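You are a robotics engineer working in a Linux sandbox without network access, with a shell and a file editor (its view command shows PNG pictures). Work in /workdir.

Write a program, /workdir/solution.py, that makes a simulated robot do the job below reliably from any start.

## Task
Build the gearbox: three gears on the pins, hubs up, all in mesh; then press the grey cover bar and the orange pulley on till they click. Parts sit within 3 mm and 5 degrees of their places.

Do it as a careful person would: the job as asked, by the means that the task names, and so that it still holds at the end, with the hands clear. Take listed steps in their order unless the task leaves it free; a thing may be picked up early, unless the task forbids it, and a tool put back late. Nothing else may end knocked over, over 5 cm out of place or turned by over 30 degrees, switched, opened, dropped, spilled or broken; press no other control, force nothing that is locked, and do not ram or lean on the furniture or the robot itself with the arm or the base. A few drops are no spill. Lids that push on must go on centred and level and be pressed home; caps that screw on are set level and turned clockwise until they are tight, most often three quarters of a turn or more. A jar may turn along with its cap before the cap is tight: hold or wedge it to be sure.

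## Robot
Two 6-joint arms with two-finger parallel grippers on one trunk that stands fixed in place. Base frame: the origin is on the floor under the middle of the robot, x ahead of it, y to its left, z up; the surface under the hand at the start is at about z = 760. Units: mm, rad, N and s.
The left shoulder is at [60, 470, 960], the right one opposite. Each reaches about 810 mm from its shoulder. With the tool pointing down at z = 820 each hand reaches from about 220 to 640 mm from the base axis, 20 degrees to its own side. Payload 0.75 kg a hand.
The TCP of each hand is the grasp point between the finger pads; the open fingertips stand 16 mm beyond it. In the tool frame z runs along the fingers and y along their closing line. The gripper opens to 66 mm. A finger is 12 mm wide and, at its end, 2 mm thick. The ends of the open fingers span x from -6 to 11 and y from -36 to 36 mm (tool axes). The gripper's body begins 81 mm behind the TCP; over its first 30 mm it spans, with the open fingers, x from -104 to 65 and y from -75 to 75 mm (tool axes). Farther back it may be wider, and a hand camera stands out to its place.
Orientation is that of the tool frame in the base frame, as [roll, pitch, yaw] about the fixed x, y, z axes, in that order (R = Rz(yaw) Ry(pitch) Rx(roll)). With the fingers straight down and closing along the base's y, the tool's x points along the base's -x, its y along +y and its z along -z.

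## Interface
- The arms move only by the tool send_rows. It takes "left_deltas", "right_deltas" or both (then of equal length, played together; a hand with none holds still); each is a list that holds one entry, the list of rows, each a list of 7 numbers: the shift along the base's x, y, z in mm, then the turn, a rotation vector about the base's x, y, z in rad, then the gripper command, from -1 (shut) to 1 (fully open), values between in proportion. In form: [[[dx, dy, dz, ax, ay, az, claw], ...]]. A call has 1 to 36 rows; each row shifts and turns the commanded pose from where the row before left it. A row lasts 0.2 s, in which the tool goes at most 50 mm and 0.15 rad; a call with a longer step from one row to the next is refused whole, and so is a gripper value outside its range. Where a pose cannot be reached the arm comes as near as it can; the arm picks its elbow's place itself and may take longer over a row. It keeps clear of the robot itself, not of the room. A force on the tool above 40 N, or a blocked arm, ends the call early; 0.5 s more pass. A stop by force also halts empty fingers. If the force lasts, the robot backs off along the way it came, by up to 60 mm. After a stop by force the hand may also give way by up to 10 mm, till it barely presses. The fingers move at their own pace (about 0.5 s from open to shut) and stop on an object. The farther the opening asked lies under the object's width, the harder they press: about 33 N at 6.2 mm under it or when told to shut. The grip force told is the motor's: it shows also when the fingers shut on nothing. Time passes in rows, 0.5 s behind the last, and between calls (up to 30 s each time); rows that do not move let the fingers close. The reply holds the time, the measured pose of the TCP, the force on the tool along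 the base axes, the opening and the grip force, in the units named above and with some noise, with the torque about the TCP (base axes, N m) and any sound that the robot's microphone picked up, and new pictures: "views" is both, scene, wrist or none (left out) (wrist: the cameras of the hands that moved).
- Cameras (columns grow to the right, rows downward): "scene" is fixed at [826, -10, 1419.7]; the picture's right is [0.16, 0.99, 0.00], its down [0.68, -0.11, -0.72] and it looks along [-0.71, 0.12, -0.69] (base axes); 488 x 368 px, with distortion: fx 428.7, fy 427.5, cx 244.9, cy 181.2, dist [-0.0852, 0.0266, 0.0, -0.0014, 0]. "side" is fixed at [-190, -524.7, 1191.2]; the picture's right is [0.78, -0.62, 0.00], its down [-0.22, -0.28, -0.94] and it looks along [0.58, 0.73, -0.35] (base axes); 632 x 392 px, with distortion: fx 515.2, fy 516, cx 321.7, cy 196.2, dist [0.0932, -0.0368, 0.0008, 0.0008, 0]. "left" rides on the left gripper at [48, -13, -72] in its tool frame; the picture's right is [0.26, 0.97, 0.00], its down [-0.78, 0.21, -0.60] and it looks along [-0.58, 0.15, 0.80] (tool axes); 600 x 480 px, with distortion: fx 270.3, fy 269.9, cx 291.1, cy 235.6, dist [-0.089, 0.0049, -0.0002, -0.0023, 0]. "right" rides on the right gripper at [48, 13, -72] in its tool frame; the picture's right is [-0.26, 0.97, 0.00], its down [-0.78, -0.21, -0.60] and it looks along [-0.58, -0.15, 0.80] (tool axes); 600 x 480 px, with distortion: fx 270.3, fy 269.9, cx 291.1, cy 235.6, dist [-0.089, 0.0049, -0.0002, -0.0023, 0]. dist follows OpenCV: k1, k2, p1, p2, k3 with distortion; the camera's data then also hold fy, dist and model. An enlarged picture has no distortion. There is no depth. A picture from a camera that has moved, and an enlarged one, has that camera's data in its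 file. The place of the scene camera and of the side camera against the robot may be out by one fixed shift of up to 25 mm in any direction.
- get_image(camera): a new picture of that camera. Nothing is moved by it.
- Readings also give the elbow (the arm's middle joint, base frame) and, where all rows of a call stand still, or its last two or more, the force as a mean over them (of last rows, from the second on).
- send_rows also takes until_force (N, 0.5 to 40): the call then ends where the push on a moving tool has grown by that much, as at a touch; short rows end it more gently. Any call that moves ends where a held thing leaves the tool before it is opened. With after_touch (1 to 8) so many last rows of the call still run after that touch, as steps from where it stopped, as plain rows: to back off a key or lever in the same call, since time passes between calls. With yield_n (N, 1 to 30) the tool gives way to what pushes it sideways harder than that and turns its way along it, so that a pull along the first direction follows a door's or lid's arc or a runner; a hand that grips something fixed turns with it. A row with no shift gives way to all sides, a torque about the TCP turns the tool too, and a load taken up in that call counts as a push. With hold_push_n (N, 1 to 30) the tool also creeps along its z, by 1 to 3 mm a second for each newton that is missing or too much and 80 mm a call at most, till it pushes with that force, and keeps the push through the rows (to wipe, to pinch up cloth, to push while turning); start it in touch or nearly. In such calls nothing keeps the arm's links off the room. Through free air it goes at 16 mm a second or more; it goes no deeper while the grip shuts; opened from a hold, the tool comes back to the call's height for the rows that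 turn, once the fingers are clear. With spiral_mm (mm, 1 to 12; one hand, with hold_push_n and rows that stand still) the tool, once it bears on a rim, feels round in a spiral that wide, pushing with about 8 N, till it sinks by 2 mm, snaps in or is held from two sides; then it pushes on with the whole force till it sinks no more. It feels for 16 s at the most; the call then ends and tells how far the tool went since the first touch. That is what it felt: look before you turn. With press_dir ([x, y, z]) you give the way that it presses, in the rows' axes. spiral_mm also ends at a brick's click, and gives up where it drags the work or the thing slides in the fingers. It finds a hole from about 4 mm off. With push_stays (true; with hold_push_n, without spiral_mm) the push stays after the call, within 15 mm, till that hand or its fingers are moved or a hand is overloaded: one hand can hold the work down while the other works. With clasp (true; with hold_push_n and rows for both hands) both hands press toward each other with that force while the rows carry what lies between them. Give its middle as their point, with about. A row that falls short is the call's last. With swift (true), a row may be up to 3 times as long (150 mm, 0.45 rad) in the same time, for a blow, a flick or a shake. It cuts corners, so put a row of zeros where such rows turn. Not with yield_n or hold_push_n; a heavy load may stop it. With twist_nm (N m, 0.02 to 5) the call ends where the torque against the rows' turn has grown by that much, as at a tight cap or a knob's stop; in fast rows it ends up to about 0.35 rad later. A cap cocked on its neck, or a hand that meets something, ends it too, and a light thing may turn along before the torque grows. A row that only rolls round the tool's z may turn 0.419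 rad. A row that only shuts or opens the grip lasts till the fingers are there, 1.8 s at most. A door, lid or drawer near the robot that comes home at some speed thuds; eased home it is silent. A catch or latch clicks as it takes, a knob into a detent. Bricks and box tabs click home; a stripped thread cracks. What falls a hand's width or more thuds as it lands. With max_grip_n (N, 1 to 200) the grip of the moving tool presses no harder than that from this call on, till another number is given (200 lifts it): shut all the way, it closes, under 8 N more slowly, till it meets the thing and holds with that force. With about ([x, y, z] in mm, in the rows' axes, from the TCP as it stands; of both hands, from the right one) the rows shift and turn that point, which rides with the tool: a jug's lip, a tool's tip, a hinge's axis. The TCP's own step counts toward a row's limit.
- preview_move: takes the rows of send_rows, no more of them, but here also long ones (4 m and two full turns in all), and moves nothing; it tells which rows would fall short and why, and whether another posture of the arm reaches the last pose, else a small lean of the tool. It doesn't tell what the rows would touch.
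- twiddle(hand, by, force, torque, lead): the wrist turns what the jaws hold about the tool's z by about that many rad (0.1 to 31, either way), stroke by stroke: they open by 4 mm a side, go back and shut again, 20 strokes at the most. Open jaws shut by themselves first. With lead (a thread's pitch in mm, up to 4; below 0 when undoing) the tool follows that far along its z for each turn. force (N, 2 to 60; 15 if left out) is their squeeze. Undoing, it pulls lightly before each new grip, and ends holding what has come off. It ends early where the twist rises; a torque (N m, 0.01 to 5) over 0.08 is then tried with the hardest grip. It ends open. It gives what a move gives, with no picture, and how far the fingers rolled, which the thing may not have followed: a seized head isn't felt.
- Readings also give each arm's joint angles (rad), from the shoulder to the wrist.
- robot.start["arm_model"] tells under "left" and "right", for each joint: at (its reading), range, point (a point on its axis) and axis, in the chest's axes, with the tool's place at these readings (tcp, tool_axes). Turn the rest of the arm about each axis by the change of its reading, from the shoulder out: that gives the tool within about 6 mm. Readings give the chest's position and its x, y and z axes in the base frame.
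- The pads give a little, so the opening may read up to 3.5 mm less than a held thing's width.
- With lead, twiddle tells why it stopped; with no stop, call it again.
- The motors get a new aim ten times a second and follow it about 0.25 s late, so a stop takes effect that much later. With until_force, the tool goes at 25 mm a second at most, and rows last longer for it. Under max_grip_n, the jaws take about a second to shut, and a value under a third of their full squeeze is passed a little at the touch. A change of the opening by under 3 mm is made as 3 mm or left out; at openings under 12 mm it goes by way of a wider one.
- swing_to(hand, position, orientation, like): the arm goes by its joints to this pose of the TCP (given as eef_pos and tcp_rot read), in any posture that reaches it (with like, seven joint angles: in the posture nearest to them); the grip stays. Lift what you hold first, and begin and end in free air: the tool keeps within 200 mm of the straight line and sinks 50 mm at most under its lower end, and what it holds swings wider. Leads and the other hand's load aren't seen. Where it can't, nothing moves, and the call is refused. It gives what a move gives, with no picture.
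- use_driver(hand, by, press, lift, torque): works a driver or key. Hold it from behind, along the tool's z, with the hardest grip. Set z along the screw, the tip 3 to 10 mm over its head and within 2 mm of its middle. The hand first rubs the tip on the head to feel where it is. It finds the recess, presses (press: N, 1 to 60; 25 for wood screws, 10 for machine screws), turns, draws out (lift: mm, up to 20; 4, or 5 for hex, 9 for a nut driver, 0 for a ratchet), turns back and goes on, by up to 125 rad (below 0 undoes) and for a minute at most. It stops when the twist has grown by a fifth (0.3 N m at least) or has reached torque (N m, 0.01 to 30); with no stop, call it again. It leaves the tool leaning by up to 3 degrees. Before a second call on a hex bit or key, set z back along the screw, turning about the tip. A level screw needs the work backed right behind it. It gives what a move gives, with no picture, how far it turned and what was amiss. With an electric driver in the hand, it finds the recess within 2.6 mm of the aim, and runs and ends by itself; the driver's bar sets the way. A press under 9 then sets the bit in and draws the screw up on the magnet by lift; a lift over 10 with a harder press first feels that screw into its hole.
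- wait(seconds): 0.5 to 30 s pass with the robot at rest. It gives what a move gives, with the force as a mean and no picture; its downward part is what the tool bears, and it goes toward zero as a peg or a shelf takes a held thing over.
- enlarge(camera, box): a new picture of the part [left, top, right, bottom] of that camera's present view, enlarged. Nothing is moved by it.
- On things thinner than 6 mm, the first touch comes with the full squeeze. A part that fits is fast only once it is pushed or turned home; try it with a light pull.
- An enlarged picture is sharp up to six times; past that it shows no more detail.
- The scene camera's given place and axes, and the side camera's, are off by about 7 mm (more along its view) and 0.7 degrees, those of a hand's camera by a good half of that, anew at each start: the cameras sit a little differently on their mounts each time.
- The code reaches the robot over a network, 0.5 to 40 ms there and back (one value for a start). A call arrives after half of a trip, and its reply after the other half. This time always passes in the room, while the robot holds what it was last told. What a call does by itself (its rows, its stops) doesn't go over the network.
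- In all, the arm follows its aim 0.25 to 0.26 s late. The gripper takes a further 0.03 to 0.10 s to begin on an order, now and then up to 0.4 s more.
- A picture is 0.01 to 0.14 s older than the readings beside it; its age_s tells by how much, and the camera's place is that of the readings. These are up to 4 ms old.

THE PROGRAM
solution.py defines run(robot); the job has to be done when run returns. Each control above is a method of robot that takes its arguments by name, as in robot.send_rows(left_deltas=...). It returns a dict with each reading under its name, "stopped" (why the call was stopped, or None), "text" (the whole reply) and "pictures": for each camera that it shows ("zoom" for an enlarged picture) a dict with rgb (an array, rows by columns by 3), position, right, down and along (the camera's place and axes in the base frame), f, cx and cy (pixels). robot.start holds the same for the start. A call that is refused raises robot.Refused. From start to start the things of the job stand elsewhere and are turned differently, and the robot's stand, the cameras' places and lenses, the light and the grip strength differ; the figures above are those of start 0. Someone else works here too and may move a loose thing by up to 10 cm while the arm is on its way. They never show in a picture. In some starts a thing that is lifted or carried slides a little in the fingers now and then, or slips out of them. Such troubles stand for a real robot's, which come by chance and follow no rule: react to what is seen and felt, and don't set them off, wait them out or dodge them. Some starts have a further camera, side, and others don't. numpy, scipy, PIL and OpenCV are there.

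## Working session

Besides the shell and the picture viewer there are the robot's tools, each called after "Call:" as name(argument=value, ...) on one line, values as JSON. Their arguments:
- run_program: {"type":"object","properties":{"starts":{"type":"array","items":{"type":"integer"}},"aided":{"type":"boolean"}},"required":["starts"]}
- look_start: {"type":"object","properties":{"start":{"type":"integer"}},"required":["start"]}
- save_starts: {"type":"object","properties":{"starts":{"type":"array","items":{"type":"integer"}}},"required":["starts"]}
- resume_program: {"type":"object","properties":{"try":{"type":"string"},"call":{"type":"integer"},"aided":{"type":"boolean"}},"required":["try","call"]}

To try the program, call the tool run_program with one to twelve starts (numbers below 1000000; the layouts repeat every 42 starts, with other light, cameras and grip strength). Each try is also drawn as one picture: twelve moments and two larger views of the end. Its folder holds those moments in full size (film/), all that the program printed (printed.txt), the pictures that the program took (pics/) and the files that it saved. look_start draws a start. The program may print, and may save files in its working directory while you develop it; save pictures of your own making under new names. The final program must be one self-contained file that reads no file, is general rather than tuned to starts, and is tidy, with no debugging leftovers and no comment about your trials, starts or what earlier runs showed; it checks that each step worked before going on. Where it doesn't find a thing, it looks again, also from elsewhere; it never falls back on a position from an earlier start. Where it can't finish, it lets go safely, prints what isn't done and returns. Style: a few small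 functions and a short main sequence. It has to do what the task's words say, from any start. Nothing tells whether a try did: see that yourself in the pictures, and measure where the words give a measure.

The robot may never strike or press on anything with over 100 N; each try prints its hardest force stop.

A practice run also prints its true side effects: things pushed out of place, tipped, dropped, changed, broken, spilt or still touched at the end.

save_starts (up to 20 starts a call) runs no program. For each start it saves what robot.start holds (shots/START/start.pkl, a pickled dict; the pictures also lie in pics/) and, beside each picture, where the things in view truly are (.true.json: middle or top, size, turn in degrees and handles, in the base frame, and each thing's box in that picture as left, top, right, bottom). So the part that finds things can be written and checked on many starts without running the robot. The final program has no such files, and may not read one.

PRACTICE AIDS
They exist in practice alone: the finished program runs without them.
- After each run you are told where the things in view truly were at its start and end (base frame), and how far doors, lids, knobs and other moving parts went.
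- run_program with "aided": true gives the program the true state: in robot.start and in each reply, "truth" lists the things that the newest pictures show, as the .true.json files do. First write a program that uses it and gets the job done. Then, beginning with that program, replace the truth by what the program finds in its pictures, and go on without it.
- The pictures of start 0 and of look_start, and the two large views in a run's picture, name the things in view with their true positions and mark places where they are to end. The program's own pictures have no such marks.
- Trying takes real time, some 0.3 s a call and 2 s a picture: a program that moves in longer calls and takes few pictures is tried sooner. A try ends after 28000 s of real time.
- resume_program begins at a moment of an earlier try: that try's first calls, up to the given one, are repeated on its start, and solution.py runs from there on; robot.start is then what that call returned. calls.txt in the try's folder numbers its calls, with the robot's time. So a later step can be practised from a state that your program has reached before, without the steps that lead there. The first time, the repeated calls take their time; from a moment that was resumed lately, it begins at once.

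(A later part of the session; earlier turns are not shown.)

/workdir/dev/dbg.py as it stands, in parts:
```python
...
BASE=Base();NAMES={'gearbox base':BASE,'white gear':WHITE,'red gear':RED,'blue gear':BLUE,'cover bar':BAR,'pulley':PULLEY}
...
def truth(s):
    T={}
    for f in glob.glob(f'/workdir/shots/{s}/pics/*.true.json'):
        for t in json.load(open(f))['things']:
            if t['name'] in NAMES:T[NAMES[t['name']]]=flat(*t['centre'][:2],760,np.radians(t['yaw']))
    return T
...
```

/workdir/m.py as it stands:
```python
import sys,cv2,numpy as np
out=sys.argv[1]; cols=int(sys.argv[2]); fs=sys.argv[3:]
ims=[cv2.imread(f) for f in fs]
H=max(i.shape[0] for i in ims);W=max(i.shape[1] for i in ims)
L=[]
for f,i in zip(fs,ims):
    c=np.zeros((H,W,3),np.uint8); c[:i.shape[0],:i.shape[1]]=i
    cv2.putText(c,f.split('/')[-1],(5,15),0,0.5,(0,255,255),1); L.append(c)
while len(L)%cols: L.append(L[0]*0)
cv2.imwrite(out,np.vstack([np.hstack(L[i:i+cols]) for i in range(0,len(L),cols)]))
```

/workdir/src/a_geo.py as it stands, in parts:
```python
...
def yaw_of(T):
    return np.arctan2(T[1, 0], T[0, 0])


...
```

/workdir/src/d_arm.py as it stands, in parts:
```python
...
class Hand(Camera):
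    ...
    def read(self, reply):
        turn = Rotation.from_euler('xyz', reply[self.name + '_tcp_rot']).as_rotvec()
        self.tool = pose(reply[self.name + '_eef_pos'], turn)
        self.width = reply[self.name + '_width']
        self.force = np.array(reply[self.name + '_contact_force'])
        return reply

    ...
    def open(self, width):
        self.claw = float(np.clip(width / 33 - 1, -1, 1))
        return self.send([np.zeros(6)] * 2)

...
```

```bash
cd /workdir && cat src/c_vision.py
```

```text
# ---------------------------------------------------------------- vision

class View:
    """One picture without distortion, its camera's pose and the bodies that stand in the way."""

    def __init__(self, picture):
        self.f = np.array([picture['f'], picture.get('fy', picture['f'])])
        self.c = np.array([picture['cx'], picture['cy']])
        rgb = np.ascontiguousarray(picture['rgb'])
        if 'dist' in picture:
            K = np.array([[self.f[0], 0, self.c[0]], [0, self.f[1], self.c[1]], [0, 0, 1]])
            rgb = cv2.undistort(rgb, K, np.array(picture['dist'], float))
        self.image = cv2.GaussianBlur(rgb.astype(np.float32), (0, 0), 0.7)
        self.size = np.array(rgb.shape[1::-1])
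        axes = Rotation.from_matrix(np.array([picture[k] for k in ('right', 'down', 'along')]).T)
        self.pose = pose(picture['position'], axes.as_rotvec())
        self.blockers = []

    @property
    def eye(self):
        return self.pose[:3, 3]

    def pixels(self, points):
        local = apply(inv(self.pose), points)
        return local[..., :2] / np.maximum(local[..., 2:], 1) * self.f + self.c

    def colours(self, pixels):
        grid = pixels.reshape(len(pixels), -1, 2).clip(-9, 9999).astype(np.float32)
        found = cv2.remap(self.image, grid, None, cv2.INTER_LINEAR, borderMode=cv2.BORDER_REPLICATE)
        return found.reshape(pixels.shape[:-1] + (3,))

    def shows(self, points):
        pixels = self.pixels(points)
        inside = ((pixels > 3) & (pixels < self.size - 4)).all(-1)
        return inside & ~hidden(self.eye, points, self.blockers, 0.8)

    def grain(self, point):
        """The size of a pixel at this point, in mm."""
        return max(apply(inv(self.pose), point)[2], 20) / self.f[0]


def variant(view, shape, T, yaw, depth, tilt):
    """T turned, moved along the line of sight by a fraction of its distance, and tilted."""
    centre = apply(T, (0, 0, shape.face))
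    sight = centre - view.eye
    return pose(sight * depth) @ about(centre, unit(np.cross(sight, T[:3, 2])) * tilt) @ T @ flat(yaw=yaw)


def scan(view, shape, T, span, step, options, outlines, count):
    """Slides the shape's outline in each of its variants over the plane of its top face, within
    span of T, and returns the best matches as pairs of the shifted T and the variant's options."""
    plane = T @ flat(z=shape.face)
    eye = apply(inv(plane), view.eye)
    half = int((1.2 * shape.radius + (0.5 if shape.teeth and step < 1 else 25)) / step)
    reach = (np.broadcast_to(span, 2) / step).astype(int)
    x, y = np.meshgrid(*[np.arange(-r - half, r + half + 1) * step for r in reach])
    points = apply(plane, np.dstack([x, y, 0 * x]))
    colours = cv2.GaussianBlur(view.colours(view.pixels(points)), (0, 0), 1.0)
    slope = np.array(np.gradient(colours @ shape.tint)) / (colours.mean(2) + 30)
    slope *= cv2.erode(view.shows(points).astype(np.uint8), np.ones((3, 3))) / (norm(slope, axis=0) + 0.03)
    inflow = -(np.gradient(slope[0], axis=0) + np.gradient(slope[1], axis=1)).astype(np.float32)
    best, which = -np.ones(2 * reach[::-1] + 1), np.zeros(2 * reach[::-1] + 1, int)
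    for i, option in enumerate(options):
        guess = variant(view, shape, T, *option)
        mask = np.zeros((2 * half + 1, 2 * half + 1), np.uint8)
        for corners in outlines:
            ray = apply(inv(plane) @ guess, corners) - eye
            polygon = (((eye - ray * eye[2] / ray[:, 2:])[:, :2] / step + half) * 16).astype(np.int32)
            convex = np.ptp(corners[:, 2]) > 0
            cv2.fillPoly(mask, [cv2.convexHull(polygon) if convex else polygon], 255, cv2.LINE_8, 4)
        mask = cv2.GaussianBlur(mask.astype(np.float32) / 255, (0, 0), 0.6)
        score = cv2.matchTemplate(inflow, mask, cv2.TM_CCORR) / (norm(np.gradient(mask), axis=0).sum() + 1)
        which[score > best] = i
        best = np.maximum(best, score)
    found = []
    for _ in range(count):
        row, col = np.unravel_index(best.argmax(), best.shape)
        shift = plane[:3, :2] @ ((col, row) - reach) * step
        found.append((pose(shift) @ T, options[which[row, col]]))
        gap = 8 if step > 1 else 3
        best[max(row - gap, 0):row + gap + 1, max(col - gap, 0):col + gap + 1] = -1
    return found


def spot(view, shape, T, span, count):
    """Likely poses of a shape that lies in T's plane within span of it, the best first."""
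    yaws = [0] if shape.round else np.arange(36) * np.pi / 36
    options = list(itertools.product(yaws, (-0.06, 0, 0.06), [0]))
    found = scan(view, shape, T, span, 2.0 if shape.round else 3.0, options, [s.corners for s in shape.solids], count)
    return [G @ flat(yaw=option[0]) for G, option in found]


def match(view, T, edges, reach):
    """For each edge point, the plane through the eye that holds the nearest like edge, and a weight."""
    points = apply(T, edges[:, :3])
    uv = view.pixels(points)
    along = unit(view.pixels(points + 0.1 * edges[:, 3:6] @ T[:3, :3].T) - uv)
    out = along[:, ::-1] * (1, -1)
    out *= np.sign(((view.pixels(points + 0.1 * edges[:, 6:9] @ T[:3, :3].T) - uv) * out).sum(1))[:, None]
    k = int(reach / view.grain(points.mean(0))) + 2
    steps = np.arange(-k - 2.0, k + 3)
    strip = uv[:, None, None] + steps[:, None, None] * out[:, None, None] + np.c_[[-1, 0, 1]] * along[:, None, None]
    profile = view.colours(strip).mean(2)
    change = (profile[:, :-2] - profile[:, 2:]) / (profile.mean((1, 2), keepdims=True) + 60)
    cue = edges[:, None, 9:]
    answer = np.where(cue.any(2), (change * cue).sum(2), norm(change, axis=2) / 1.7)
    i = (answer[:, 1:-1] * (1 - 0.5 * (steps[2:-2] / k) ** 2)).argmax(1)
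    before, peak, after = (answer[np.arange(len(i)), i + d] for d in range(3))
    offset = i - k + np.clip(0.5 * (before - after) / np.minimum(before - 2 * peak + after, -1e-6), -0.5, 0.5)
    seen = (uv + offset[:, None] * out - view.c) / view.f
    planes = unit(np.c_[out, -(out * seen).sum(1)]) @ view.pose[:3, :3].T
    return planes, np.clip((peak - 0.015) / 0.05, 0, 1) * (peak >= np.maximum(before, after))


def fit(view, edges_of, T, reaches, stiffness=0.02):
    """Draws the pose T onto the picture's edges. Returns it with the share of edges that agree."""
    first, quality = T, 0.0
    for reach in reaches:
        edges = edges_of(apply(inv(T), view.eye))
        edges = edges[view.shows(apply(T, edges[:, :3]))]
        if len(edges) < 30:
            return T, 0.0
        planes, weight = match(view, T, edges, reach)
        grain = view.grain(T[:3, 3])
        for _ in range(4):
            points = apply(T, edges[:, :3])
            centre = points.mean(0)
            miss = (planes * (points - view.eye)).sum(1)
            w = weight / (1 + (miss / max(reach / 4, grain / 2)) ** 2)
            J = np.c_[np.cross(points - centre, planes) / 50, planes]
            hold = np.r_[[stiffness] * 3, [0.01] * 3]
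            drift = np.r_[50 * turn_of(T @ inv(first)), 0, 0, 0]
            d = -np.linalg.solve(J.T @ (J * w[:, None]) + np.diag(hold), J.T @ (w * miss) + hold * drift)
            T = pose(d[3:]) @ about(centre, d[:3] / 50) @ T
        agree = (np.abs(miss) < 0.12 + 0.7 * grain) & (weight > 0.3)
        quality = agree.mean()
    strayed = norm(turn_of(T @ inv(first))) > 0.3 or norm(T[:3, 3] - first[:3, 3]) > 0.25 * norm(first[:3, 3] - view.eye)
    return (first, 0.0) if strayed else (T, quality)


def track(view, shape, T, slack=1.0):
    """Refines a pose that is known to within slack (mm)."""
    reaches = [r for r in (10, 8, 6, 4, 3, 2, 1.5, 1) if r <= slack] + [0.7, 0.5, 0.3]
    return fit(view, shape.edges, T, reaches)


def measure(view, shape, T):
    """Refines a rough pose, which may be off by some mm and, for a long thing, end for end."""
    if shape.round:
        yaws, step, outline = [0], 0.6, shape.corners
        if shape.teeth:
            corners = tooth_outline(shape.teeth)
            yaws, step = np.arange(4) * np.pi / 2 / shape.teeth, 0.35
            outline = np.c_[corners.real, corners.imag, shape.face + 0 * corners.real]
        options = list(itertools.product(yaws, np.arange(-0.09, 0.1, 0.03), (-0.06, 0, 0.06)))
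        starts = [(variant(view, shape, G, *option), 1.5 if step > 0.5 else 1)
                  for G, option in scan(view, shape, T, 7, step, options, [outline], 3)]
    else:
        starts = [(T @ flat(yaw=yaw), slack) for yaw in (0, np.pi) for slack in (10, 4)]
    return max((track(view, shape, G, slack) for G, slack in starts), key=lambda result: result[1])


def find(camera, shape, T, span, plausible=lambda guess: True):
    """Searches the camera's view around T for a shape; returns its pose or None."""
    guesses = [guess for guess in spot(camera.view(), shape, T, span, 40) if plausible(guess)]
    for guess in guesses[:4]:
        found, quality = measure(camera.zoom(apply(guess, shape.corners), 14), shape, guess)
        if quality > 0.55:
            return found
    return None


def follow(view, shape, T):
    """The pose of a thing that was at T a moment ago."""
    found = track(view, shape, T, 1.5)
    if found[1] < 0.65:
        shifts = () if shape.round else (-8, -4, 0, 4, 8)
        others = [track(view, shape, T @ flat(x), 4) for x in shifts] or [measure(view, shape, T)]
        found = max([found] + others, key=lambda result: result[1])
    if found[1] < 0.45:
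        raise Trouble(f'the {shape.name} is not where it was')
    return found[0]


class BenchMap:
    """Where a view shows the bare bench, and how its near edge runs."""

    def __init__(self, view):
        y, x = np.meshgrid(np.arange(-450.0, 450, 3), np.arange(120.0, 650, 3))
        points = np.dstack([x, y, TABLE + 0 * x])
        colours = cv2.GaussianBlur(view.colours(view.pixels(points)), (0, 0), 1.0)
        light = colours.mean(2)
        hue = colours / (light[..., None] + 1)
        middle = (abs(x - 400) < 90) & (abs(y) < 250)
        bare = view.shows(points) & (light > 0.5 * np.median(light[middle]))
        bare &= norm(hue - np.median(hue[middle], axis=0), axis=2) < 0.2
        bare = cv2.morphologyEx(bare.astype(np.uint8), cv2.MORPH_OPEN, np.ones((9, 9)))
        _, patches = cv2.connectedComponents(bare)
        bare &= patches == np.bincount(patches[bare > 0], minlength=1).argmax()
        self.slope, self.edge = siegelslopes(x[bare.argmax(0), 0][50:250], y[0, 50:250])
        self.gaps = 3 * cv2.distanceTransform(bare, cv2.DIST_L2, 5)

    def inside(self, T):
        """How far a pose lies behind the near edge."""
        return T[0, 3] - self.edge - self.slope * T[1, 3]

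    def room(self, points):
        """How far these points are from anything that is not bare bench."""
        cells = ((points[:, :2] - (120, -450)) / 3).clip(0, np.array(self.gaps.shape) - 1).astype(int)
        return self.gaps[cells[:, 0], cells[:, 1]].min()
```

```bash
cd /workdir && cat src/d_arm.py src/e_plan.py
```

```text
# ---------------------------------------------------------------- arms

def aim(position, yaw, lean):
    """The hand's pose with its camera behind it as it faces yaw, the fingertips leaning ahead."""
    return pose(position, (0, 0, yaw)) @ pose(turn=(0, np.pi - lean, 0))


def heading(T):
    return np.arctan2(-T[0, 1], T[1, 1])


def raised(T, height):
    return flat(z=height) @ T


def difference(A, B):
    """The shift and the turn that take A to B."""
    return np.r_[B[:3, 3] - A[:3, 3], turn_of(B @ inv(A))]


def nudged(T, change):
    return pose(change[:3]) @ about(T[:3, 3], change[3:]) @ T


def between(A, B, count):
    """So many even steps from A, the last of which is B."""
    return [nudged(A, difference(A, B) * k / count) for k in range(1, count + 1)]


class Camera:
    """A camera that stands fixed, `shift` away from where it is said to be."""

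    def __init__(self, robot, name):
        self.robot, self.name = robot, name
        self.first = robot.start['pictures'][name]
        self.lens = View(self.first)
        self.shift = np.zeros(3)

    def place(self):
        return pose(self.shift) @ self.lens.pose

    def develop(self, picture):
        view = View(picture)
        view.pose = pose(self.shift) @ view.pose
        return view

    def view(self):
        return self.develop(self.robot.get_image(camera=self.name)['pictures'][self.name])

    def zoom(self, points, margin):
        """An enlarged view of these points."""
        local = apply(inv(self.place()), points)
        xy = (local[:, :2] / np.maximum(local[:, 2:], 10)).clip(-1.3, 1.3)
        uv = xy * (1 + self.first.get('dist', [0])[0] * (xy ** 2).sum(1, keepdims=True)) * self.lens.f + self.lens.c
        pad = margin * self.lens.f[0] / max(local[:, 2].mean(), 50)
        low = np.clip(uv.min(0) - pad, 0, self.lens.size - 60)
        high = np.clip(uv.max(0) + pad, low + 59, self.lens.size - 1)
        reply = self.robot.enlarge(camera=self.name, box=[int(v) for v in (*low, *high)])
        return self.develop(reply['pictures']['zoom'])


class Hand(Camera):
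    """An arm with its gripper and camera.

    The readings are out by `skew` and `lift`, which the pictures reveal. The soft joints come to
    rest off their command by `slack`. `load` is the part that is held, at `held` in the hand's frame.
    """

    def __init__(self, robot, name):
        super().__init__(robot, name)
        self.shoulder = np.add(robot.start['chest position'], robot.start['arm_model'][name]['point'][1])
        self.side = np.sign(self.shoulder[1])
        self.tip, self.tip_quality = pose((3.3, 0, 16.5)), 0.5
        self.skew, self.lift, self.slack = np.zeros(3), 0.0, np.zeros(6)
        self.claw, self.load, self.held = 1.0, None, None
        self.read(robot.start)
        self.command = self.tool
        self.mount = inv(self.tool) @ self.lens.pose

    def read(self, reply):
        turn = Rotation.from_euler('xyz', reply[self.name + '_tcp_rot']).as_rotvec()
        self.tool = pose(reply[self.name + '_eef_pos'], turn)
        self.width = reply[self.name + '_width']
        self.force = np.array(reply[self.name + '_contact_force'])
        return reply

    @property
    def pose(self):
        return nudged(self.tool @ self.tip, (0, 0, self.lift, *self.skew))

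    @property
    def lean(self):
        return np.arcsin(flat(yaw=heading(self.pose))[:3, 0] @ self.pose[:3, 2])

    def place(self):
        return self.pose @ inv(self.tip) @ self.mount

    def develop(self, picture):
        view = View(picture)
        self.tool = view.pose @ inv(self.mount)
        view.pose = self.place()
        view.blockers = [(self.pose, fingers(self.width))]
        if self.load:
            view.blockers.append((self.pose @ self.held, self.load.solids))
        return view

    def level(self, T):
        """Corrects the readings by a thing that is known to lie on the bench; returns its new pose."""
        seen = inv(self.pose) @ T
        self.skew += np.cross(T[:3, 2], UP)
        self.lift += TABLE - (self.pose @ seen)[2, 3]
        return self.pose @ seen

    def bearing(self, point):
        return np.arctan2(*(point - self.shoulder)[1::-1])

    def command_for(self, goal):
        return nudged(goal, self.slack - (0, 0, self.lift, *self.skew)) @ inv(self.tip)

    def send(self, rows):
        for first in range(0, len(rows), 36):
            part = [[float(v) for v in (*row, self.claw)] for row in rows[first:first + 36]]
            reply = self.read(self.robot.send_rows(**{self.name + '_deltas': [part]}))
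            if reply['stopped'] or 'out of reach' in reply['text']:
                self.command = self.command_for(self.pose)
                log('STOP', tail(reply))
                break
        if self.load and self.width < self.load.grip - 6:
            part, self.load = self.load, None
            raise Trouble(f'the {part.name} is not in the hand')
        return reply

    def move(self, *goals, step=30.0):
        """Goes through these poses in straight lines, by at most step (mm) a row."""
        return self.steer([self.command_for(goal) for goal in goals], step)

    def rise(self, height, step=8.0):
        """Goes straight up or down from the last command."""
        return self.steer([raised(self.command, height)], step)

    def steer(self, commands, step):
        rows = []
        for goal in commands:
            change = difference(self.command, goal)
            for left in range(int(max(norm(change[:3]) / step, norm(change[3:]) / 0.12)) + 1, 0, -1):
                row = difference(self.command, goal) / left
                rows.append(np.r_[row[:3].round(1), np.radians(np.degrees(row[3:]).round(2))])
                self.command = nudged(self.command, rows[-1])
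        return self.send(rows)

    def open(self, width):
        self.claw = float(np.clip(width / 33 - 1, -1, 1))
        return self.send([np.zeros(6)] * 2)

    def learn(self, goal, gain=1.0):
        """Takes in how far the hand has come to rest from the goal that it was sent to."""
        self.slack += gain * difference(self.pose, goal)

    def land(self, goal, height=20.0):
        """Comes down on the goal with every joint turning slowly and the same way each time, so
        that the joints' friction leaves the same offset and a correction carries over."""
        over = raised(goal, height)
        ahead = flat(yaw=self.bearing(goal[:3, 3]))[:3, 0]
        aside = about(self.shoulder, 0.025 * UP) @ pose(-14 * ahead) @ over
        aside = about(apply(aside, (0, 0, -216)), -0.03 * (ahead + UP)) @ aside
        return self.move(over, over, aside, aside, *between(aside, over, 10), *between(over, goal, 10))

    def travel(self, goal, height=TABLE + 115):
        """Goes up, across and down to the goal, rolling the way that the wrist can."""
        start = raised(self.pose, max(height - self.pose[2, 3], 0))
        end = raised(goal, max(height - goal[2, 3], 0))
        roll = [wrap(heading(T) - self.bearing(T[:3, 3])) for T in (start, end)]
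        swing = roll[1] - roll[0] + self.bearing(end[:3, 3]) - self.bearing(start[:3, 3])
        path = between(start, about(end[:3, 3], -swing * UP) @ end, 6)
        return self.move(start, start, *[about(T[:3, 3], swing * k / 6 * UP) @ T for k, T in enumerate(path, 1)], goal)

    def park(self):
        goal = aim((260, 370 * self.side, 980), -0.5 * self.side, max(self.lean, 0) if self.load else 0)
        if norm(difference(self.pose, goal)[:3]) > 30:
            self.travel(goal)

    def effort(self, T, reach=582):
        """How awkward this pose is for the arm; infinite where it is out of reach."""
        wrist = apply(T, (0, 0, -216))
        span, bearing = norm(wrist - self.shoulder), self.bearing(wrist)
        if not 200 < span < reach:
            return np.inf
        slope = np.arcsin((wrist - self.shoulder)[2] / span) - np.arccos((span ** 2 + 300 ** 2 - 306 ** 2) / (600 * span))
        bend = np.arccos(flat(yaw=bearing)[:3, 0] @ T[:3, 2] * np.cos(slope) + T[2, 2] * np.sin(slope))
        roll = abs(wrap(heading(T) - self.bearing(T[:3, 3])))
        if not 0.35 < bend < 2.0 or roll > 2.5:
            return np.inf
        return max(span - 535, 0) / 20 + 0.5 * roll + 2 * np.arccos(-T[2, 2].clip(-1, 1))

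    def find_fingertips(self):
        """Measures where the camera sees the open fingers."""
        view = self.zoom(apply(self.pose, [(x, y, z) for x in (-14, 10) for y in (-45, 45) for z in (0, -25)]), 6)
        view.blockers = []
        T, quality = fit(view, lambda eye: finger_edges(eye, self.width), self.pose,
                         (10, 8, 6, 4, 3, 2, 1, 1), stiffness=1e6)
        if quality > self.tip_quality:
            self.tip, self.tip_quality = self.tip @ pose((inv(self.pose) @ T)[:3, 3]), quality
        log('fingers', round(quality, 2), self.tip[:3, 3].round(1))

    def grip(self, part, T):
        """Shuts on the part at T, which comes to the middle between the fingers."""
        self.load, self.held = part, inv(self.pose) @ T
        self.held[1, 3] = 0
        self.open(0)

    def let_go(self, by):
        part, self.load = self.load, None
        self.open(part.grip + by)
        self.rise(40)

    def see_load(self):
        """Measures anew where the held part sits between the fingers."""
        view = self.zoom(apply(self.pose @ self.held, self.load.corners), 5)
        view.blockers.pop()
        self.held = inv(self.pose) @ follow(view, self.load, self.pose @ self.held)

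    def carrying(self, T, facing):
        """The hand's pose that has its load at T; a round load is turned so that the hand faces as asked."""
        goal = T @ inv(self.held)
        return about(T[:3, 3], UP * wrap(facing - heading(goal))) @ goal if self.load.round else goal

    def placing(self, T, bodies=()):
        """The least effort of having the load at T, and the way that the hand then faces."""
        goals = [self.carrying(T, self.bearing(T[:3, 3]) + turn) for turn in TURNS]
        points = hand_points(self.load.grip + 16)
        return min((self.effort(goal, 595) + crowding(apply(goal, points), bodies), heading(goal)) for goal in goals)


# ---------------------------------------------------------------- planning

Grasp = namedtuple('Grasp', 'effort hand lean facing')
TURNS = np.array([0, 0.5, -0.5, 1, -1, 1.5, -1.5])
LEANS = (-0.2, -0.1, 0.0, 0.1, 0.2, 0.3, 0.4, 0.5)


def grasp_pose(part, T, lean, facing):
    """The hand's pose on a part at T: round its hub or its sides, just above the surface below."""
    if not part.round:
        facing += wrap(yaw_of(T) - facing, np.pi)
    return aim(T[:3, 3] + UP * (1.5 + 5 * abs(np.sin(lean)) + (part.face if part.teeth else 0)), facing, lean)


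def hand_points(width):
    """Points on the fingers, the camera and the gripper's body, in the hand's frame."""
    rods = [np.linspace(low, high, 8) for f in fingers(width) for low, high in zip(f.corners[:4], f.corners[4:])]
    camera = itertools.product((30, 45, 62), range(-40, 41, 10), [-75])
    body = itertools.product(range(-107, 63, 13), range(-75, 76, 15), [-97])
    return np.vstack(rods + [list(camera), list(body)])


def clearance(points, bodies):
    return min((solid.distance(apply(inv(T), points)).min() for T, solids in bodies for solid in solids), default=np.inf)


def crowding(points, bodies):
    """The effort that the bodies near these points add; infinite where they would be hit."""
    gap = clearance(points, bodies)
    return max(18 - gap, 0) / 4 if gap > 3 else np.inf


def grasps(hand, part, T, lean, bodies=()):
    """The ways in which a hand with this lean can be on a part at T, clear of the bodies."""
    if part.round:
        facings = hand.bearing(T[:3, 3]) + TURNS
    else:
        facings = yaw_of(T) + np.array([0, np.pi])
    points = hand_points(part.grip + 16)
    found = []
    for facing in facings:
        goal = grasp_pose(part, T, lean, facing)
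        effort = hand.effort(goal)
        if effort < np.inf:
            effort += crowding(apply(goal, points), bodies)
        found.append(Grasp(effort, hand, lean, facing))
    return found


def best_carry(hands, part, start, end, bodies, seated):
    """The easiest way for one hand to take a part from start to end: its effort and both grasps."""
    ways = []
    for hand, lean in itertools.product(hands, LEANS):
        lasts = grasps(hand, part, end, lean, () if seated else bodies)
        if min(grasp.effort for grasp in lasts) < np.inf:
            firsts = grasps(hand, part, start, lean, bodies)
            pairs = itertools.product(firsts, lasts) if part.round else zip(firsts, lasts)
            ways += [(first.effort + last.effort, first, last) for first, last in pairs]
    return min(ways, key=lambda way: way[0], default=(np.inf, None, None))
```

```bash
cd /workdir && cat src/f_task.py src/x_dbg.py; cat dev/dbg.py; cat mv.sh
```

```text
# ---------------------------------------------------------------- the job

class Job:
    """The robot's hands and cameras, and where the things were last seen."""

    def __init__(self, robot):
        self.scene = Camera(robot, 'scene')
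        self.hands = [Hand(robot, 'left'), Hand(robot, 'right')]
        self.base, self.origin = Base(), None
        self.loose, self.bench = {}, None

    @property
    def holder(self):
        return next((hand for hand in self.hands if hand.load), None)

    def bodies(self, but):
        return [(self.origin, self.base.solids)] + [(T, part.solids) for part, T in self.loose.items() if part is not but]

    # ---- looking

    def inspect(self, hand, shape, T, lean, facing, span=60):
        """Looks at a thing from close by and returns its pose as this hand measures it."""
        back = (TABLE + 120 - T[2, 3] - shape.face + 25 * np.sin(lean)) / np.cos(lean)
        aside = -100 * hand.side if hand.load else 0
        hand.travel(aim(T[:3, 3] + UP * shape.face, facing, lean) @ pose((25, aside, -back)))
        found = find(hand, shape, T, span)
        if found is None:
            raise Trouble(f'the {shape.name} is not where it was')
        return hand.level(found)

    def glance(self, shape, T, span=60):
        """Inspects a thing with the empty hand that gets there most easily."""
        ways = [(hand.effort(aim(T[:3, 3] + 90 * UP, hand.bearing(T[:3, 3]), lean)), hand, lean)
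                for hand in self.hands if not hand.load for lean in LEANS[2:] + (0.65, 0.8)]
        effort, hand, lean = min(ways, key=lambda way: way[0])
        if effort == np.inf:
            raise Trouble(f'the {shape.name} is out of reach')
        self.park(but=hand)
        return self.inspect(hand, shape, T, lean, hand.bearing(T[:3, 3]), span)

    def search(self, shape, needed):
        """Looks for a thing with the scene camera and, if it is needed now, with the hands' cameras."""
        found = find(self.scene, shape, flat(400, 0, TABLE), (220, 400), lambda T: self.bench.inside(T) > 18)
        for y, x in itertools.product((0, -160, 160, -320, 320), (330, 480)):
            if found is None and needed:
                with suppress(Trouble):
                    found = self.glance(shape, flat(x, y, TABLE), 95)
        if found is None and needed:
            raise Trouble(f'the {shape.name} is nowhere to be seen')
        return found

    def survey(self, wanted):
        """Finds the base and the loose parts anew, with the arms out of the way."""
        self.park()
        self.bench = BenchMap(self.scene.view())
        first = self.origin is None
        self.origin = self.search(self.base, True)
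        if first:
            self.scene.shift += self.glance(self.base, self.origin)[:3, 3] - self.origin[:3, 3]
            return self.survey(wanted)
        lying = [part for part in PARTS if part not in self.base.parts and all(part is not hand.load for hand in self.hands)]
        places = {part: self.search(part, part is wanted) for part in lying}
        self.loose = {part: flat(*T[:2, 3], TABLE, yaw_of(T)) for part, T in places.items() if T is not None}
        self.origin = flat(*self.origin[:2, 3], TABLE, yaw_of(self.origin))

    def watch(self, hand):
        """Measures the held part and the base; returns the part's pose against its seat."""
        hand.see_load()
        view = hand.zoom(apply(self.origin, self.base.corners), 3)
        self.origin = hand.level(follow(view, self.base, self.origin))
        rel = inv(self.origin @ hand.load.seat) @ hand.pose @ hand.held
        log('watch', hand, self, rel)
        return rel

    # ---- handling

    def park(self, but=None):
        for hand in self.hands:
            if hand is not but:
                hand.park()

    def free_spots(self, part):
        """Poses in which the part could lie on the bare bench between the arms, well spread."""
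        spots = []
        for x, y in itertools.product(range(250, 440, 15), range(-210, 211, 15)):
            for yaw in [0] if part.round else np.arange(12) * np.pi / 6:
                T = flat(x, y, TABLE, yaw)
                points = apply(T, part.solids[0].corners[::2] * 0.95 if part.round else np.outer(range(-80, 81, 16), (1, 0, 0)))
                room = min(self.bench.room(points), 40) - (0 if part.round else 12)
                if room > 18:
                    spots.append((min(room, clearance(points, self.bodies(part)) - 12), T))
        chosen = []
        for room, T in sorted(spots, key=lambda spot: abs(spot[1][1, 3]) / 40 - spot[0]):
            if room > 12 and all(norm(T[:2, 3] - S[:2, 3]) > 50 or abs(wrap(yaw_of(T) - yaw_of(S))) > 0.3 for S in chosen):
                chosen.append(T)
        return chosen[:12 if part.round else 48]

    def onward(self, part, T):
        return best_carry(self.hands, part, T, self.origin @ part.seat, self.bodies(part), True)

    def choose_grasp(self, part):
        """The grasp for taking the part to its seat or, failing that, to a spot from which it can be."""
        effort, grasp, _ = self.onward(part, self.loose[part])
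        if effort == np.inf:
            ways = [(best_carry(self.hands, part, self.loose[part], T, self.bodies(part), False), T) for T in self.free_spots(part)]
            ways = [(way[0] + min(self.onward(part, T)[0], 50), way[1]) for way, T in ways if way[0] < np.inf]
            if not ways:
                raise Trouble(f'the {part.name} is out of reach')
            grasp = min(ways, key=lambda way: way[0])[1]
        return grasp

    def pick(self, part):
        _, hand, lean, facing = self.choose_grasp(part)
        log('plan', part.name, hand.name, lean, round(wrap(facing - hand.bearing(self.loose[part][:3, 3])), 1))
        hand.open(66)
        T = self.inspect(hand, part, self.loose[part], lean, facing)
        hand.find_fingertips()
        hand.open(part.grip + 16)
        for height in (part.height + 12, 6, 0, 0, 0, 0):
            goal = raised(grasp_pose(part, T, lean, facing), height)
            hand.land(goal, max(TABLE + part.height + 22 - goal[2, 3], 18))
            T = hand.level(follow(hand.zoom(apply(T, part.corners), 8), part, T))
            hand.learn(goal, 1.0 if height else 0.7)
            miss = (inv(grasp_pose(part, T, lean, facing)) @ hand.pose)[:3, 3]
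            log('pick', height, miss.round(1), hand.force)
            if (abs(miss) < (1.5, 2.5, 1.3)).all():
                break
        if (abs(miss) > (3, 4.5, 2.5)).any():
            raise Trouble(f'the hand does not settle on the {part.name}')
        hand.grip(part, T)
        hand.rise(30)
        hand.see_load()
        return hand

    def put_aside(self, hand):
        """Lays the held part on a free spot from which it is easy to take to its seat."""
        part = hand.load
        ways = [(*hand.placing(T, self.bodies(part)), T) for T in self.free_spots(part)]
        ways = [(effort + min(self.onward(part, T)[0], 50), facing, T) for effort, facing, T in ways if effort < np.inf]
        if not ways:
            raise Trouble(f'there is no room to lay down the {part.name}')
        _, facing, T = min(ways, key=lambda way: way[0])
        log('aside', show(T))
        hand.travel(hand.carrying(raised(T, 60), facing))
        hand.see_load()
        goal = hand.carrying(raised(T, 22), facing)
        hand.land(goal)
        hand.learn(goal)
        hand.move(hand.carrying(raised(T, -7), facing), step=2)
        log('down', show(hand.pose @ hand.held), hand.force)
        hand.let_go(16)

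    def enter(self, hand, facing):
        """Brings the held part down on the tips of the pins until its holes have caught them."""
        part = hand.load
        top = max(self.base.height - part.seat[2, 3], part.entry) if part is BAR else part.entry

        def goal_at(height):
            return hand.carrying(self.origin @ raised(part.seat, height), facing)

        hand.travel(goal_at(top + 22))
        self.watch(hand)
        for height in (top + 14, top + 6):
            goal = goal_at(height)
            hand.land(goal)
            self.watch(hand)
            hand.learn(goal)
        for attempt in range(12):
            goal = goal_at(part.entry - 5)
            hand.land(goal, top - part.entry + 20)
            if self.watch(hand)[2, 3] < part.entry - 2:
                return
            miss = difference(hand.pose, goal)
            hand.rise(top - part.entry + 20)
            hand.slack += miss * (0.5, 0.5, 0, 0.5, 0.5, 0.5)
        raise Trouble(f'the {part.name} does not find its pins')

    def lower(self, hand):
        for _ in range(10):
            gap = self.watch(hand)[2, 3]
            if gap < 1.5:
                return
            hand.rise(-min(gap, 15), 2)
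        raise Trouble(f'the {hand.load.name} does not go down')

    def press(self, hand):
        for _ in range(12):
            reply = hand.rise(-3, 1)
            log('press', tail(reply), [k for k in reply if 'sound' in k])
            gap = self.watch(hand)[2, 3]
            if hand.force[2] > 30 or gap < -3:
                break

    def mount(self, hand, facing):
        part = hand.load
        self.origin = self.inspect(hand, self.base, self.origin, hand.lean, facing)
        self.enter(hand, facing)
        self.lower(hand) if part.teeth else self.press(hand)
        lean = hand.lean
        hand.let_go(8)
        self.base = Base(self.base.parts + (part,))
        hand.open(66)
        self.origin = self.inspect(hand, self.base, self.origin, lean, facing, 20)
        T = self.origin @ part.seat
        T = follow(hand.zoom(apply(T, part.corners), 14), part, T)
        log('placed', part.name, show(inv(self.origin @ part.seat) @ T))

    def fit_part(self, part):
        for _ in range(5):
            try:
                self.survey(part)
                hand = self.holder or self.pick(part)
                effort, facing = hand.placing(self.origin @ part.seat)
                if effort < np.inf:
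                    return self.mount(hand, facing)
                self.put_aside(hand)
            except Trouble as trouble:
                print('trouble:', trouble)
                if not isinstance(trouble, Trouble) or STOP:
                    raise
        raise Trouble(f'the {part.name} is not on')


def run(robot):
    job = Job(robot)
    debug_start(robot, job)
    try:
        for part in PARTS:
            job.fit_part(part)
    except Trouble as trouble:
        print('not done:', trouble)
        return
    job.park()


import pickle
np.set_printoptions(suppress=True,linewidth=200,precision=2)
BASE=Base();NAMES={'gearbox base':BASE,'white gear':WHITE,'red gear':RED,'blue gear':BLUE,'cover bar':BAR,'pulley':PULLEY}
def truths(o): return {NAMES[t['name']]:flat(*t['centre'][:2],t['foot_top_z'][0],np.radians(t['yaw'])) for t in o.get('truth',[]) if t['name'] in NAMES}
_n=[0]
def snap(view,items,text='',sc=1.3):
    im=cv2.resize(view.image[:,:,::-1].clip(0,255).astype(np.uint8),None,fx=sc,fy=sc,interpolation=cv2.INTER_CUBIC)
    def P(p):return tuple(int(x) for x in ((np.clip(p,-3000,3000)+.5)*sc-.5)*16)
    for T,sol in view.blockers:
        for s in sol:cv2.polylines(im,[cv2.convexHull(np.array([P(p) for p in view.pixels(apply(T,s.corners))]))],True,(255,255,0),1,cv2.LINE_AA,4)
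    for sh,T in items:
        eye=apply(inv(T),view.eye);E=sh.edges(eye);E=E[view.shows(apply(T,E[:,:3]))]
        if len(E)==0:continue
        pl,w=match(view,T,E,.3);W=apply(T,E[:,:3]);ok=(np.abs((pl*(W-view.eye)).sum(1))<.12+.7*view.grain(T[:3,3]))&(w>.3)
        for p,o in zip(view.pixels(W),ok):cv2.circle(im,P(p),14,(0,255,0) if o else (255,0,255),-1,cv2.LINE_AA,4)
    cv2.putText(im,text,(4,36),0,.55,(0,255,255),1)
    cv2.imwrite(f'd{_n[0]:03d}.jpg',im);_n[0]+=1
def show(T): return f'{T[:3,3]} {np.degrees(turn_of(T))}'
def tail(o):
    t=o['text'];return f"stopped={o['stopped']} | "+' / '.join(l for l in t.split('\n') if not l.startswith(('left','right','chest','t:')) and l.strip())[:400]

STOP=False
_q=[];_G={}
def log(kind,*a):
    if kind=='watch':
        hand,job,rel=a;B=job.origin;r=flat(yaw=yaw_of(B)-hand.bearing(B[:3,3]))[:3,:3]@rel[:3,3]
        a=('rel',r.round(1),np.degrees(rel[:2,2]).round(1),f'yaw {np.degrees(yaw_of(rel)):.1f} F',hand.force)
    print(f'c{_G["calls"]} #{_n[0]-1}',kind,*a,'q',' '.join(f'{q:.2f}' for q in _q[-8:]));_q.clear()
def keep(view,shape,T0,T,q,kind):
    pickle.dump(dict(jpg=cv2.imencode('.jpg',view.raw,[1,97])[1],f=view.f,c=view.c,pose=view.pose,blockers=[(B,[s.corners for s in S]) for B,S in view.blockers],name=shape.name,parts=len(getattr(shape,'parts',())),T0=T0,T=T,q=q,kind=kind),open(f'k{_n[0]:03d}.pkl','wb'))
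    snap(view,[(shape,T)],f'{kind} {shape.name} {q:.2f}',1);_q.append(q)
_init=View.__init__
def _vinit(s,p):
    _init(s,p);s.raw=np.ascontiguousarray(p['rgb'])
    if 'dist' in p:s.raw=cv2.undistort(s.raw,np.array([[s.f[0],0,s.c[0]],[0,s.f[1],s.c[1]],[0,0,1]]),np.array(p['dist'],float))
View.__init__=_vinit
_measure,_follow=measure,follow
def measure(view,shape,T):
    r=_measure(view,shape,T)
    if not _G.get('in'):keep(view,shape,T,*r,'measure')
    return r
def follow(view,shape,T):
    _G['in']=1
    try:r=_follow(view,shape,T);keep(view,shape,T,r,fit(view,shape.edges,r,[.3])[1],'follow');return r
    except Trouble:keep(view,shape,T,T,0,'lost');raise
    finally:_G['in']=0
def debug_start(robot,job):
    _G['calls']=0
    class P:
        start=robot.start;Refused=robot.Refused
        def __getattr__(s,k):
            def f(**kw):
                _G['calls']+=1;o=getattr(robot,k)(**kw)
                if k=='send_rows' and len(tail(o))>16:print(f'c{_G["calls"]}',tail(o))
                return o
            return f
    for c in [job.scene]+job.hands:c.robot=P()
import json,pickle,glob,time,sys
exec(open('/workdir/src/a_geo.py').read());exec(open('/workdir/src/b_shapes.py').read());exec(open('/workdir/src/c_vision.py').read())
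np.set_printoptions(suppress=True,linewidth=200,precision=2)
BASE=Base();NAMES={'gearbox base':BASE,'white gear':WHITE,'red gear':RED,'blue gear':BLUE,'cover bar':BAR,'pulley':PULLEY}
def loadpic(f):
    c=json.load(open(f.replace('.png','.json')));c['rgb']=cv2.imread(f)[:,:,::-1];return c
def truth(s):
    T={}
    for f in glob.glob(f'/workdir/shots/{s}/pics/*.true.json'):
        for t in json.load(open(f))['things']:
            if t['name'] in NAMES:T[NAMES[t['name']]]=flat(*t['centre'][:2],760,np.radians(t['yaw']))
    return T
def draw(view,items,sc=1.5,text=''):
    im=cv2.resize(view.image[:,:,::-1].clip(0,255).astype(np.uint8),None,fx=sc,fy=sc,interpolation=cv2.INTER_CUBIC)
    def P(p):return tuple(int(x) for x in ((np.clip(p,-3000,3000)+.5)*sc-.5)*16)
    for T,sol in view.blockers:
        for s in sol:cv2.polylines(im,[cv2.convexHull(np.array([P(p) for p in view.pixels(apply(T,s.corners))]))],True,(255,255,0),1,cv2.LINE_AA,4)
    for sh,T in items:
        eye=apply(inv(T),view.eye);E=sh.edges(eye);E=E[view.shows(apply(T,E[:,:3]))]
        if len(E)==0:continue
        pl,w=match(view,T,E,.3);W=apply(T,E[:,:3]);ok=(np.abs((pl*(W-view.eye)).sum(1))<.12+.7*view.grain(T[:3,3]))&(w>.3)
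        for p,o in zip(view.pixels(W),ok):cv2.circle(im,P(p),14,(0,255,0) if o else (255,0,255),-1,cv2.LINE_AA,4)
    cv2.putText(im,text,(4,16),0,.55,(0,255,255),1)
    return im
def sheet(ims,cols,f='/workdir/v/a.png'):
    H=max(i.shape[0] for i in ims);W=max(i.shape[1] for i in ims);L=[np.pad(i,((0,H-i.shape[0]),(0,W-i.shape[1]),(0,0))) for i in ims]
    while len(L)%cols:L.append(L[0]*0)
    cv2.imwrite(f,np.vstack([np.hstack(L[i:i+cols]) for i in range(0,len(L),cols)]))
def loadk(f):
    k=pickle.load(open(f,'rb'));v=View.__new__(View);rgb=cv2.imdecode(k['jpg'],1)
    v.f,v.c,v.pose=k['f'],k['c'],k['pose'];v.image=cv2.GaussianBlur(rgb.astype(np.float32),(0,0),.7);v.size=np.array(rgb.shape[1::-1])
    v.blockers=[(B,[Solid(c) for c in S]) for B,S in k['blockers']]
    sh=Base(PARTS[:k['parts']]) if k['name']=='base' else {p.name:p for p in PARTS}[k['name']]
    return v,sh,k
def K(run,n):return loadk(glob.glob(f'/workdir/runs/{run:03d}_*/k{n:03d}.pkl')[0])
#!/bin/sh
# mv.sh run cols scale n...
d=$(ls -d runs/$1*|head -1);c=$2;s=$3;shift 3;f=""
for n in "$@"; do f="$f $d/d$(printf %03d $n).jpg"; done
python3 m.py v/a.png $c $f && python3 -c "
import cv2;i=cv2.imread('v/a.png');cv2.imwrite('v/a.png',cv2.resize(i,None,fx=$s,fy=$s,interpolation=cv2.INTER_AREA))"
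```

```bash
cd /workdir && tail -30 runs/018_start0/printed.txt; ls runs/018_start0 | grep -v '^[dk][0-9]' ; tail -30 runs/018_start0/calls.txt | cut -c1-160; ./mv.sh 018 2 1 113 114 115 117
```

```text
c172 #74 pick 44.0 [ -8.7   1.8 -46.5] [1.1 0.3 2. ] q 0.92
c174 #75 pick 6 [-1.4  1.5 -5.7] [ 1.6 -0.4  2.5] q 0.91
c176 #76 pick 0 [ 0.8 -0.  -0.7] [ 2.1 -0.1  2.5] q 0.89
trouble: the base is not where it was
c199 #87 watch rel [ 0.8  1.7 34.7] [-0.1  0.9] yaw 75.2 F [-0.3  0.4  1.6] q 0.20 0.16 0.88 1.00 0.99 0.71 0.86 0.78
c202 #89 watch rel [ 1.   2.6 27.9] [0.1 0.8] yaw 75.2 F [ 0.1 -0.7  1.6] q 0.92 0.79
c205 #91 watch rel [-0.3 -0.7 23.6] [0.1 0.1] yaw 75.1 F [ 1.7 -1.1  2. ] q 0.89 0.79
c208 #93 watch rel [ 0.4  0.4 16.2] [-0.2 -0.1] yaw 75.1 F [-1.7  1.5  5.6] q 0.88 0.78
c212 #95 watch rel [ 3.9  2.7 17.4] [-0.3 -0.2] yaw 76.1 F [ 3.  -5.1  9.1] q 0.86 0.75
c216 #97 watch rel [-0.3  0.2 14.3] [0.1 0.1] yaw 75.8 F [ 1.2 -1.6  2.6] q 0.94 0.78
c218 #99 watch rel [-0.3  0.2 14.3] [0.1 0.1] yaw 75.8 F [ 1.2 -1.6  2.6] q 0.92 0.79
c221 #101 watch rel [0.1 0.1 0.5] [0.2 0.3] yaw 75.8 F [1.  1.7 6.2] q 0.82 0.81
c228 #103 placed blue gear [-0.26 -0.24  0.59] [-0.45  0.06 -0.02] q 0.90 0.86
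c236 #106 plan cover bar left 0.1 -0.5 q 0.90 1.00 0.98
c241 #107 fingers 0.59 [ 7.8 -3.4  8.8] q 0.97
c244 #108 pick 20.0 [ -1.6   1.7 -22.4] [-0.7  0.3  2.6] q 0.93
c246 #109 pick 6 [ 1.1  0.8 -6. ] [0.  0.2 2.3] q 0.91
c248 #110 pick 0 [ 0.8 -0.7  1.3] [0.  2.1 4. ] q 0.91
c250 #111 pick 0 [ 0.2 -0.4 -0.6] [-0.5  2.4  3. ] q 0.95
c259 #115 watch rel [-1.6 -3.5 36.8] [0.4 0.7] yaw -0.9 F [-5.1  7.7 -0.9] q 0.94 0.84 0.96 1.00
trouble: the base is not where it was
c274 #122 watch rel [-1.3 -4.4 36.1] [-0.1  0.8] yaw -1.1 F [-4.8  6.9  0.7] q 0.96 0.00 0.91 0.98 0.86 0.96 1.00
trouble: the base is not where it was
c289 #129 watch rel [-2.2 -3.  35.4] [0.2 0.8] yaw -1.4 F [-6.4  8.8 -0.1] q 0.95 0.00 0.91 0.98 0.79 0.97 1.00
trouble: the base is not where it was
c304 #136 watch rel [-1.4 -5.1 36.1] [-0.   0.9] yaw -1.2 F [-3.5  7.4  0.2] q 0.97 0.00 0.91 0.99 0.83 0.95 1.00
trouble: the base is not where it was
c319 #143 watch rel [ 0.7 -4.3 36.5] [-0.   0.8] yaw -1.4 F [-3.1  5.1  0.5] q 0.99 0.00 0.90 0.99 0.82 0.95 1.00
trouble: the base is not where it was
not done: the cover bar is not on
calls.txt
film
film.png
pics
printed.txt
solution.py
293 360.5 s send_rows
294 360.5 s get_image
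295 360.6 s get_image
296 360.8 s enlarge
297 361.3 s get_image
298 361.4 s enlarge
299 365.0 s send_rows
300 365.0 s get_image
301 365.3 s enlarge
302 368.0 s send_rows
303 368.0 s enlarge
304 368.1 s enlarge
305 373.6 s send_rows
306 373.6 s enlarge
307 373.7 s enlarge
308 378.5 s send_rows
309 378.5 s get_image
310 378.6 s get_image
311 378.8 s enlarge
312 379.3 s get_image
313 379.4 s enlarge
314 383.0 s send_rows
315 383.0 s get_image
316 383.2 s enlarge
317 386.0 s send_rows
318 386.0 s enlarge
319 386.1 s enlarge
320 391.5 s send_rows
321 391.6 s enlarge
322 391.6 s enlarge
```

View /workdir/v/a.png

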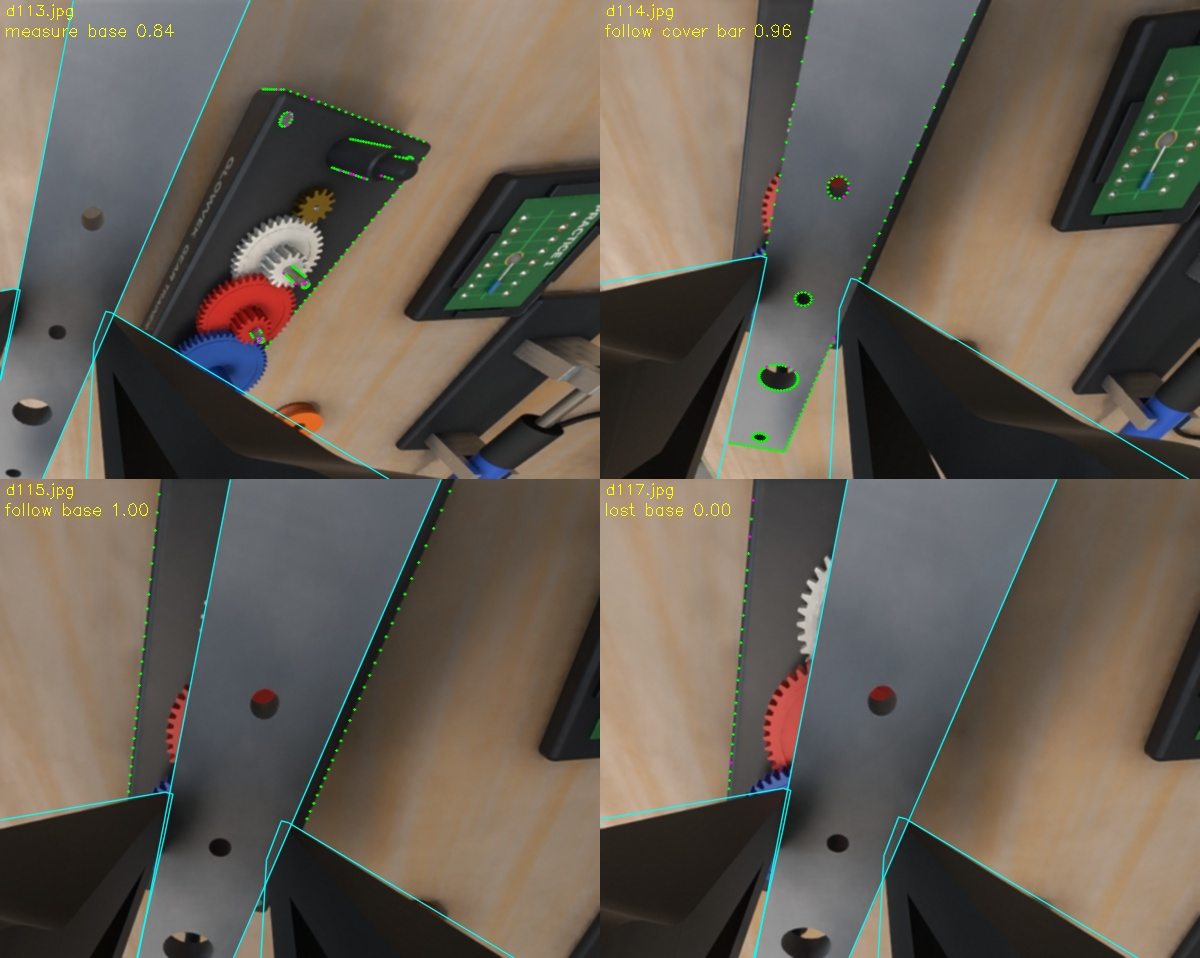

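```bash
cd /workdir && python3 - <<'E'
exec(open('dev/dbg.py').read())
H={}
for s in range(40):
    T=truth(s);b=T[BASE];print(s,b[:2,3].round(),round(np.degrees(yaw_of(b))),end=' | ')
    for f in glob.glob(f'/workdir/shots/{s}/pics/*.true.json'):
        for t in json.load(open(f))['things']:
            if 'foot_top_z' in t:H.setdefault(t['name'],set()).add((round(t['foot_top_z'][1]),round(t['centre'][0])))
print()
for k,v in H.items():print(k,max(a for a,b in v),min(b for a,b in v),len(v))
print(json.load(open('shots/0/pics/000_scene.true.json'))['things'][0])
E
sed -n 225,240p runs/018_start0/calls.txt; cat dev/plan.py
```

```text
0 [349.   6.] -108 | 1 [448.  96.] -85 | 2 [394. -11.] -83 | 3 [367.  21.] -108 | 4 [375. -24.] -88 | 5 [335. -58.] -92 | 6 [375.  47.] -71 | 7 [393. -41.] -90 | 8 [402.  73.] -180 | 9 [480.   3.] -74 | 10 [481. -90.] -88 | 11 [358. -13.] -82 | 12 [477. -17.] -99 | 13 [358.  -1.] -98 | 14 [464.   8.] 75 | 15 [379. -51.] -90 | 16 [389.  -7.] -95 | 17 [446. -78.] -97 | 18 [381.   8.] -87 | 19 [448.  21.] -101 | 20 [414. -87.] 156 | 21 [464. -15.] -86 | 22 [461.  28.] -86 | 23 [475. -32.] -94 | 24 [476. -32.] 118 | 25 [380.  28.] -84 | 26 [450. -30.] -90 | 27 [425. 179.] 95 | 28 [ 414. -152.] -13 | 29 [481.  -7.] -93 | 30 [476.  89.] 86 | 31 [493.  18.] 92 | 32 [342.   8.] -94 | 33 [471.  18.] -108 | 34 [385. -51.] -91 | 35 [350. -58.] -84 | 36 [ 338. -110.] 99 | 37 [457. -99.] 89 | 38 [334. -37.] -86 | 39 [370. -67.] -65 | 
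gearbox base 828 334 33
white gear 776 267 36
red gear 776 337 37
blue gear 793 249 40
cover bar 768 243 34
pulley 772 243 39
green practice board 777 495 3
steel board holder 775 495 3
soldering iron 809 561 3
soldering iron rest 807 560 3
yellow battery tester 789 545 3
white battery charger 795 620 3
empty white reel 784 485 1
experiment board 800 700 1
{'name': 'gearbox base', 'centre': [349.0, 6.0, 794.0], 'size': [166.0, 70.0, 68.0], 'yaw': -108.0, 'tilt': 0, 'foot_top_z': [760.0, 828.0], 'box': [154, 235, 252, 284]}
225 271.6 s send_rows
226 271.6 s get_image
227 271.8 s enlarge
228 272.2 s enlarge
229 275.8 s send_rows
230 275.9 s get_image
231 275.9 s get_image
232 276.2 s enlarge
233 276.6 s get_image
234 276.8 s enlarge
235 277.0 s get_image
236 277.1 s enlarge
237 278.1 s send_rows
238 281.7 s send_rows
239 281.7 s get_image
240 281.9 s enlarge
exec(open('/workdir/dev/dbg.py').read())
exec(open('/workdir/src/d_arm.py').read());exec(open('/workdir/src/e_plan.py').read())
class H(Hand):
    def __init__(s,n):s.name=n;s.shoulder=np.array([60,470 if n=='L' else -470,960.])
hands=[H('L'),H('R')]
for s in range(40):
    T=truth(s);out=[];t=time.time()
    for i,p in enumerate(PARTS):
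        bodies=[(T[BASE],Base(PARTS[:i]).solids)]+[(T[o],o.solids) for o in PARTS[i+1:]]
        e,a,b=best_carry(hands,p,T[p],T[BASE]@p.seat,bodies,True)
        out.append(f'{e:4.1f} {a.hand.name}{a.lean:4.1f} {wrap(a.facing-a.hand.bearing(T[p][:3,3])):4.1f} {wrap(b.facing-a.hand.bearing((T[BASE]@p.seat)[:3,3])):4.1f}' if e<np.inf else '-'*20)
    print(f'{s:2d}',T[BASE][:2,3],' | '.join(out),f'{time.time()-t:.1f}')
```

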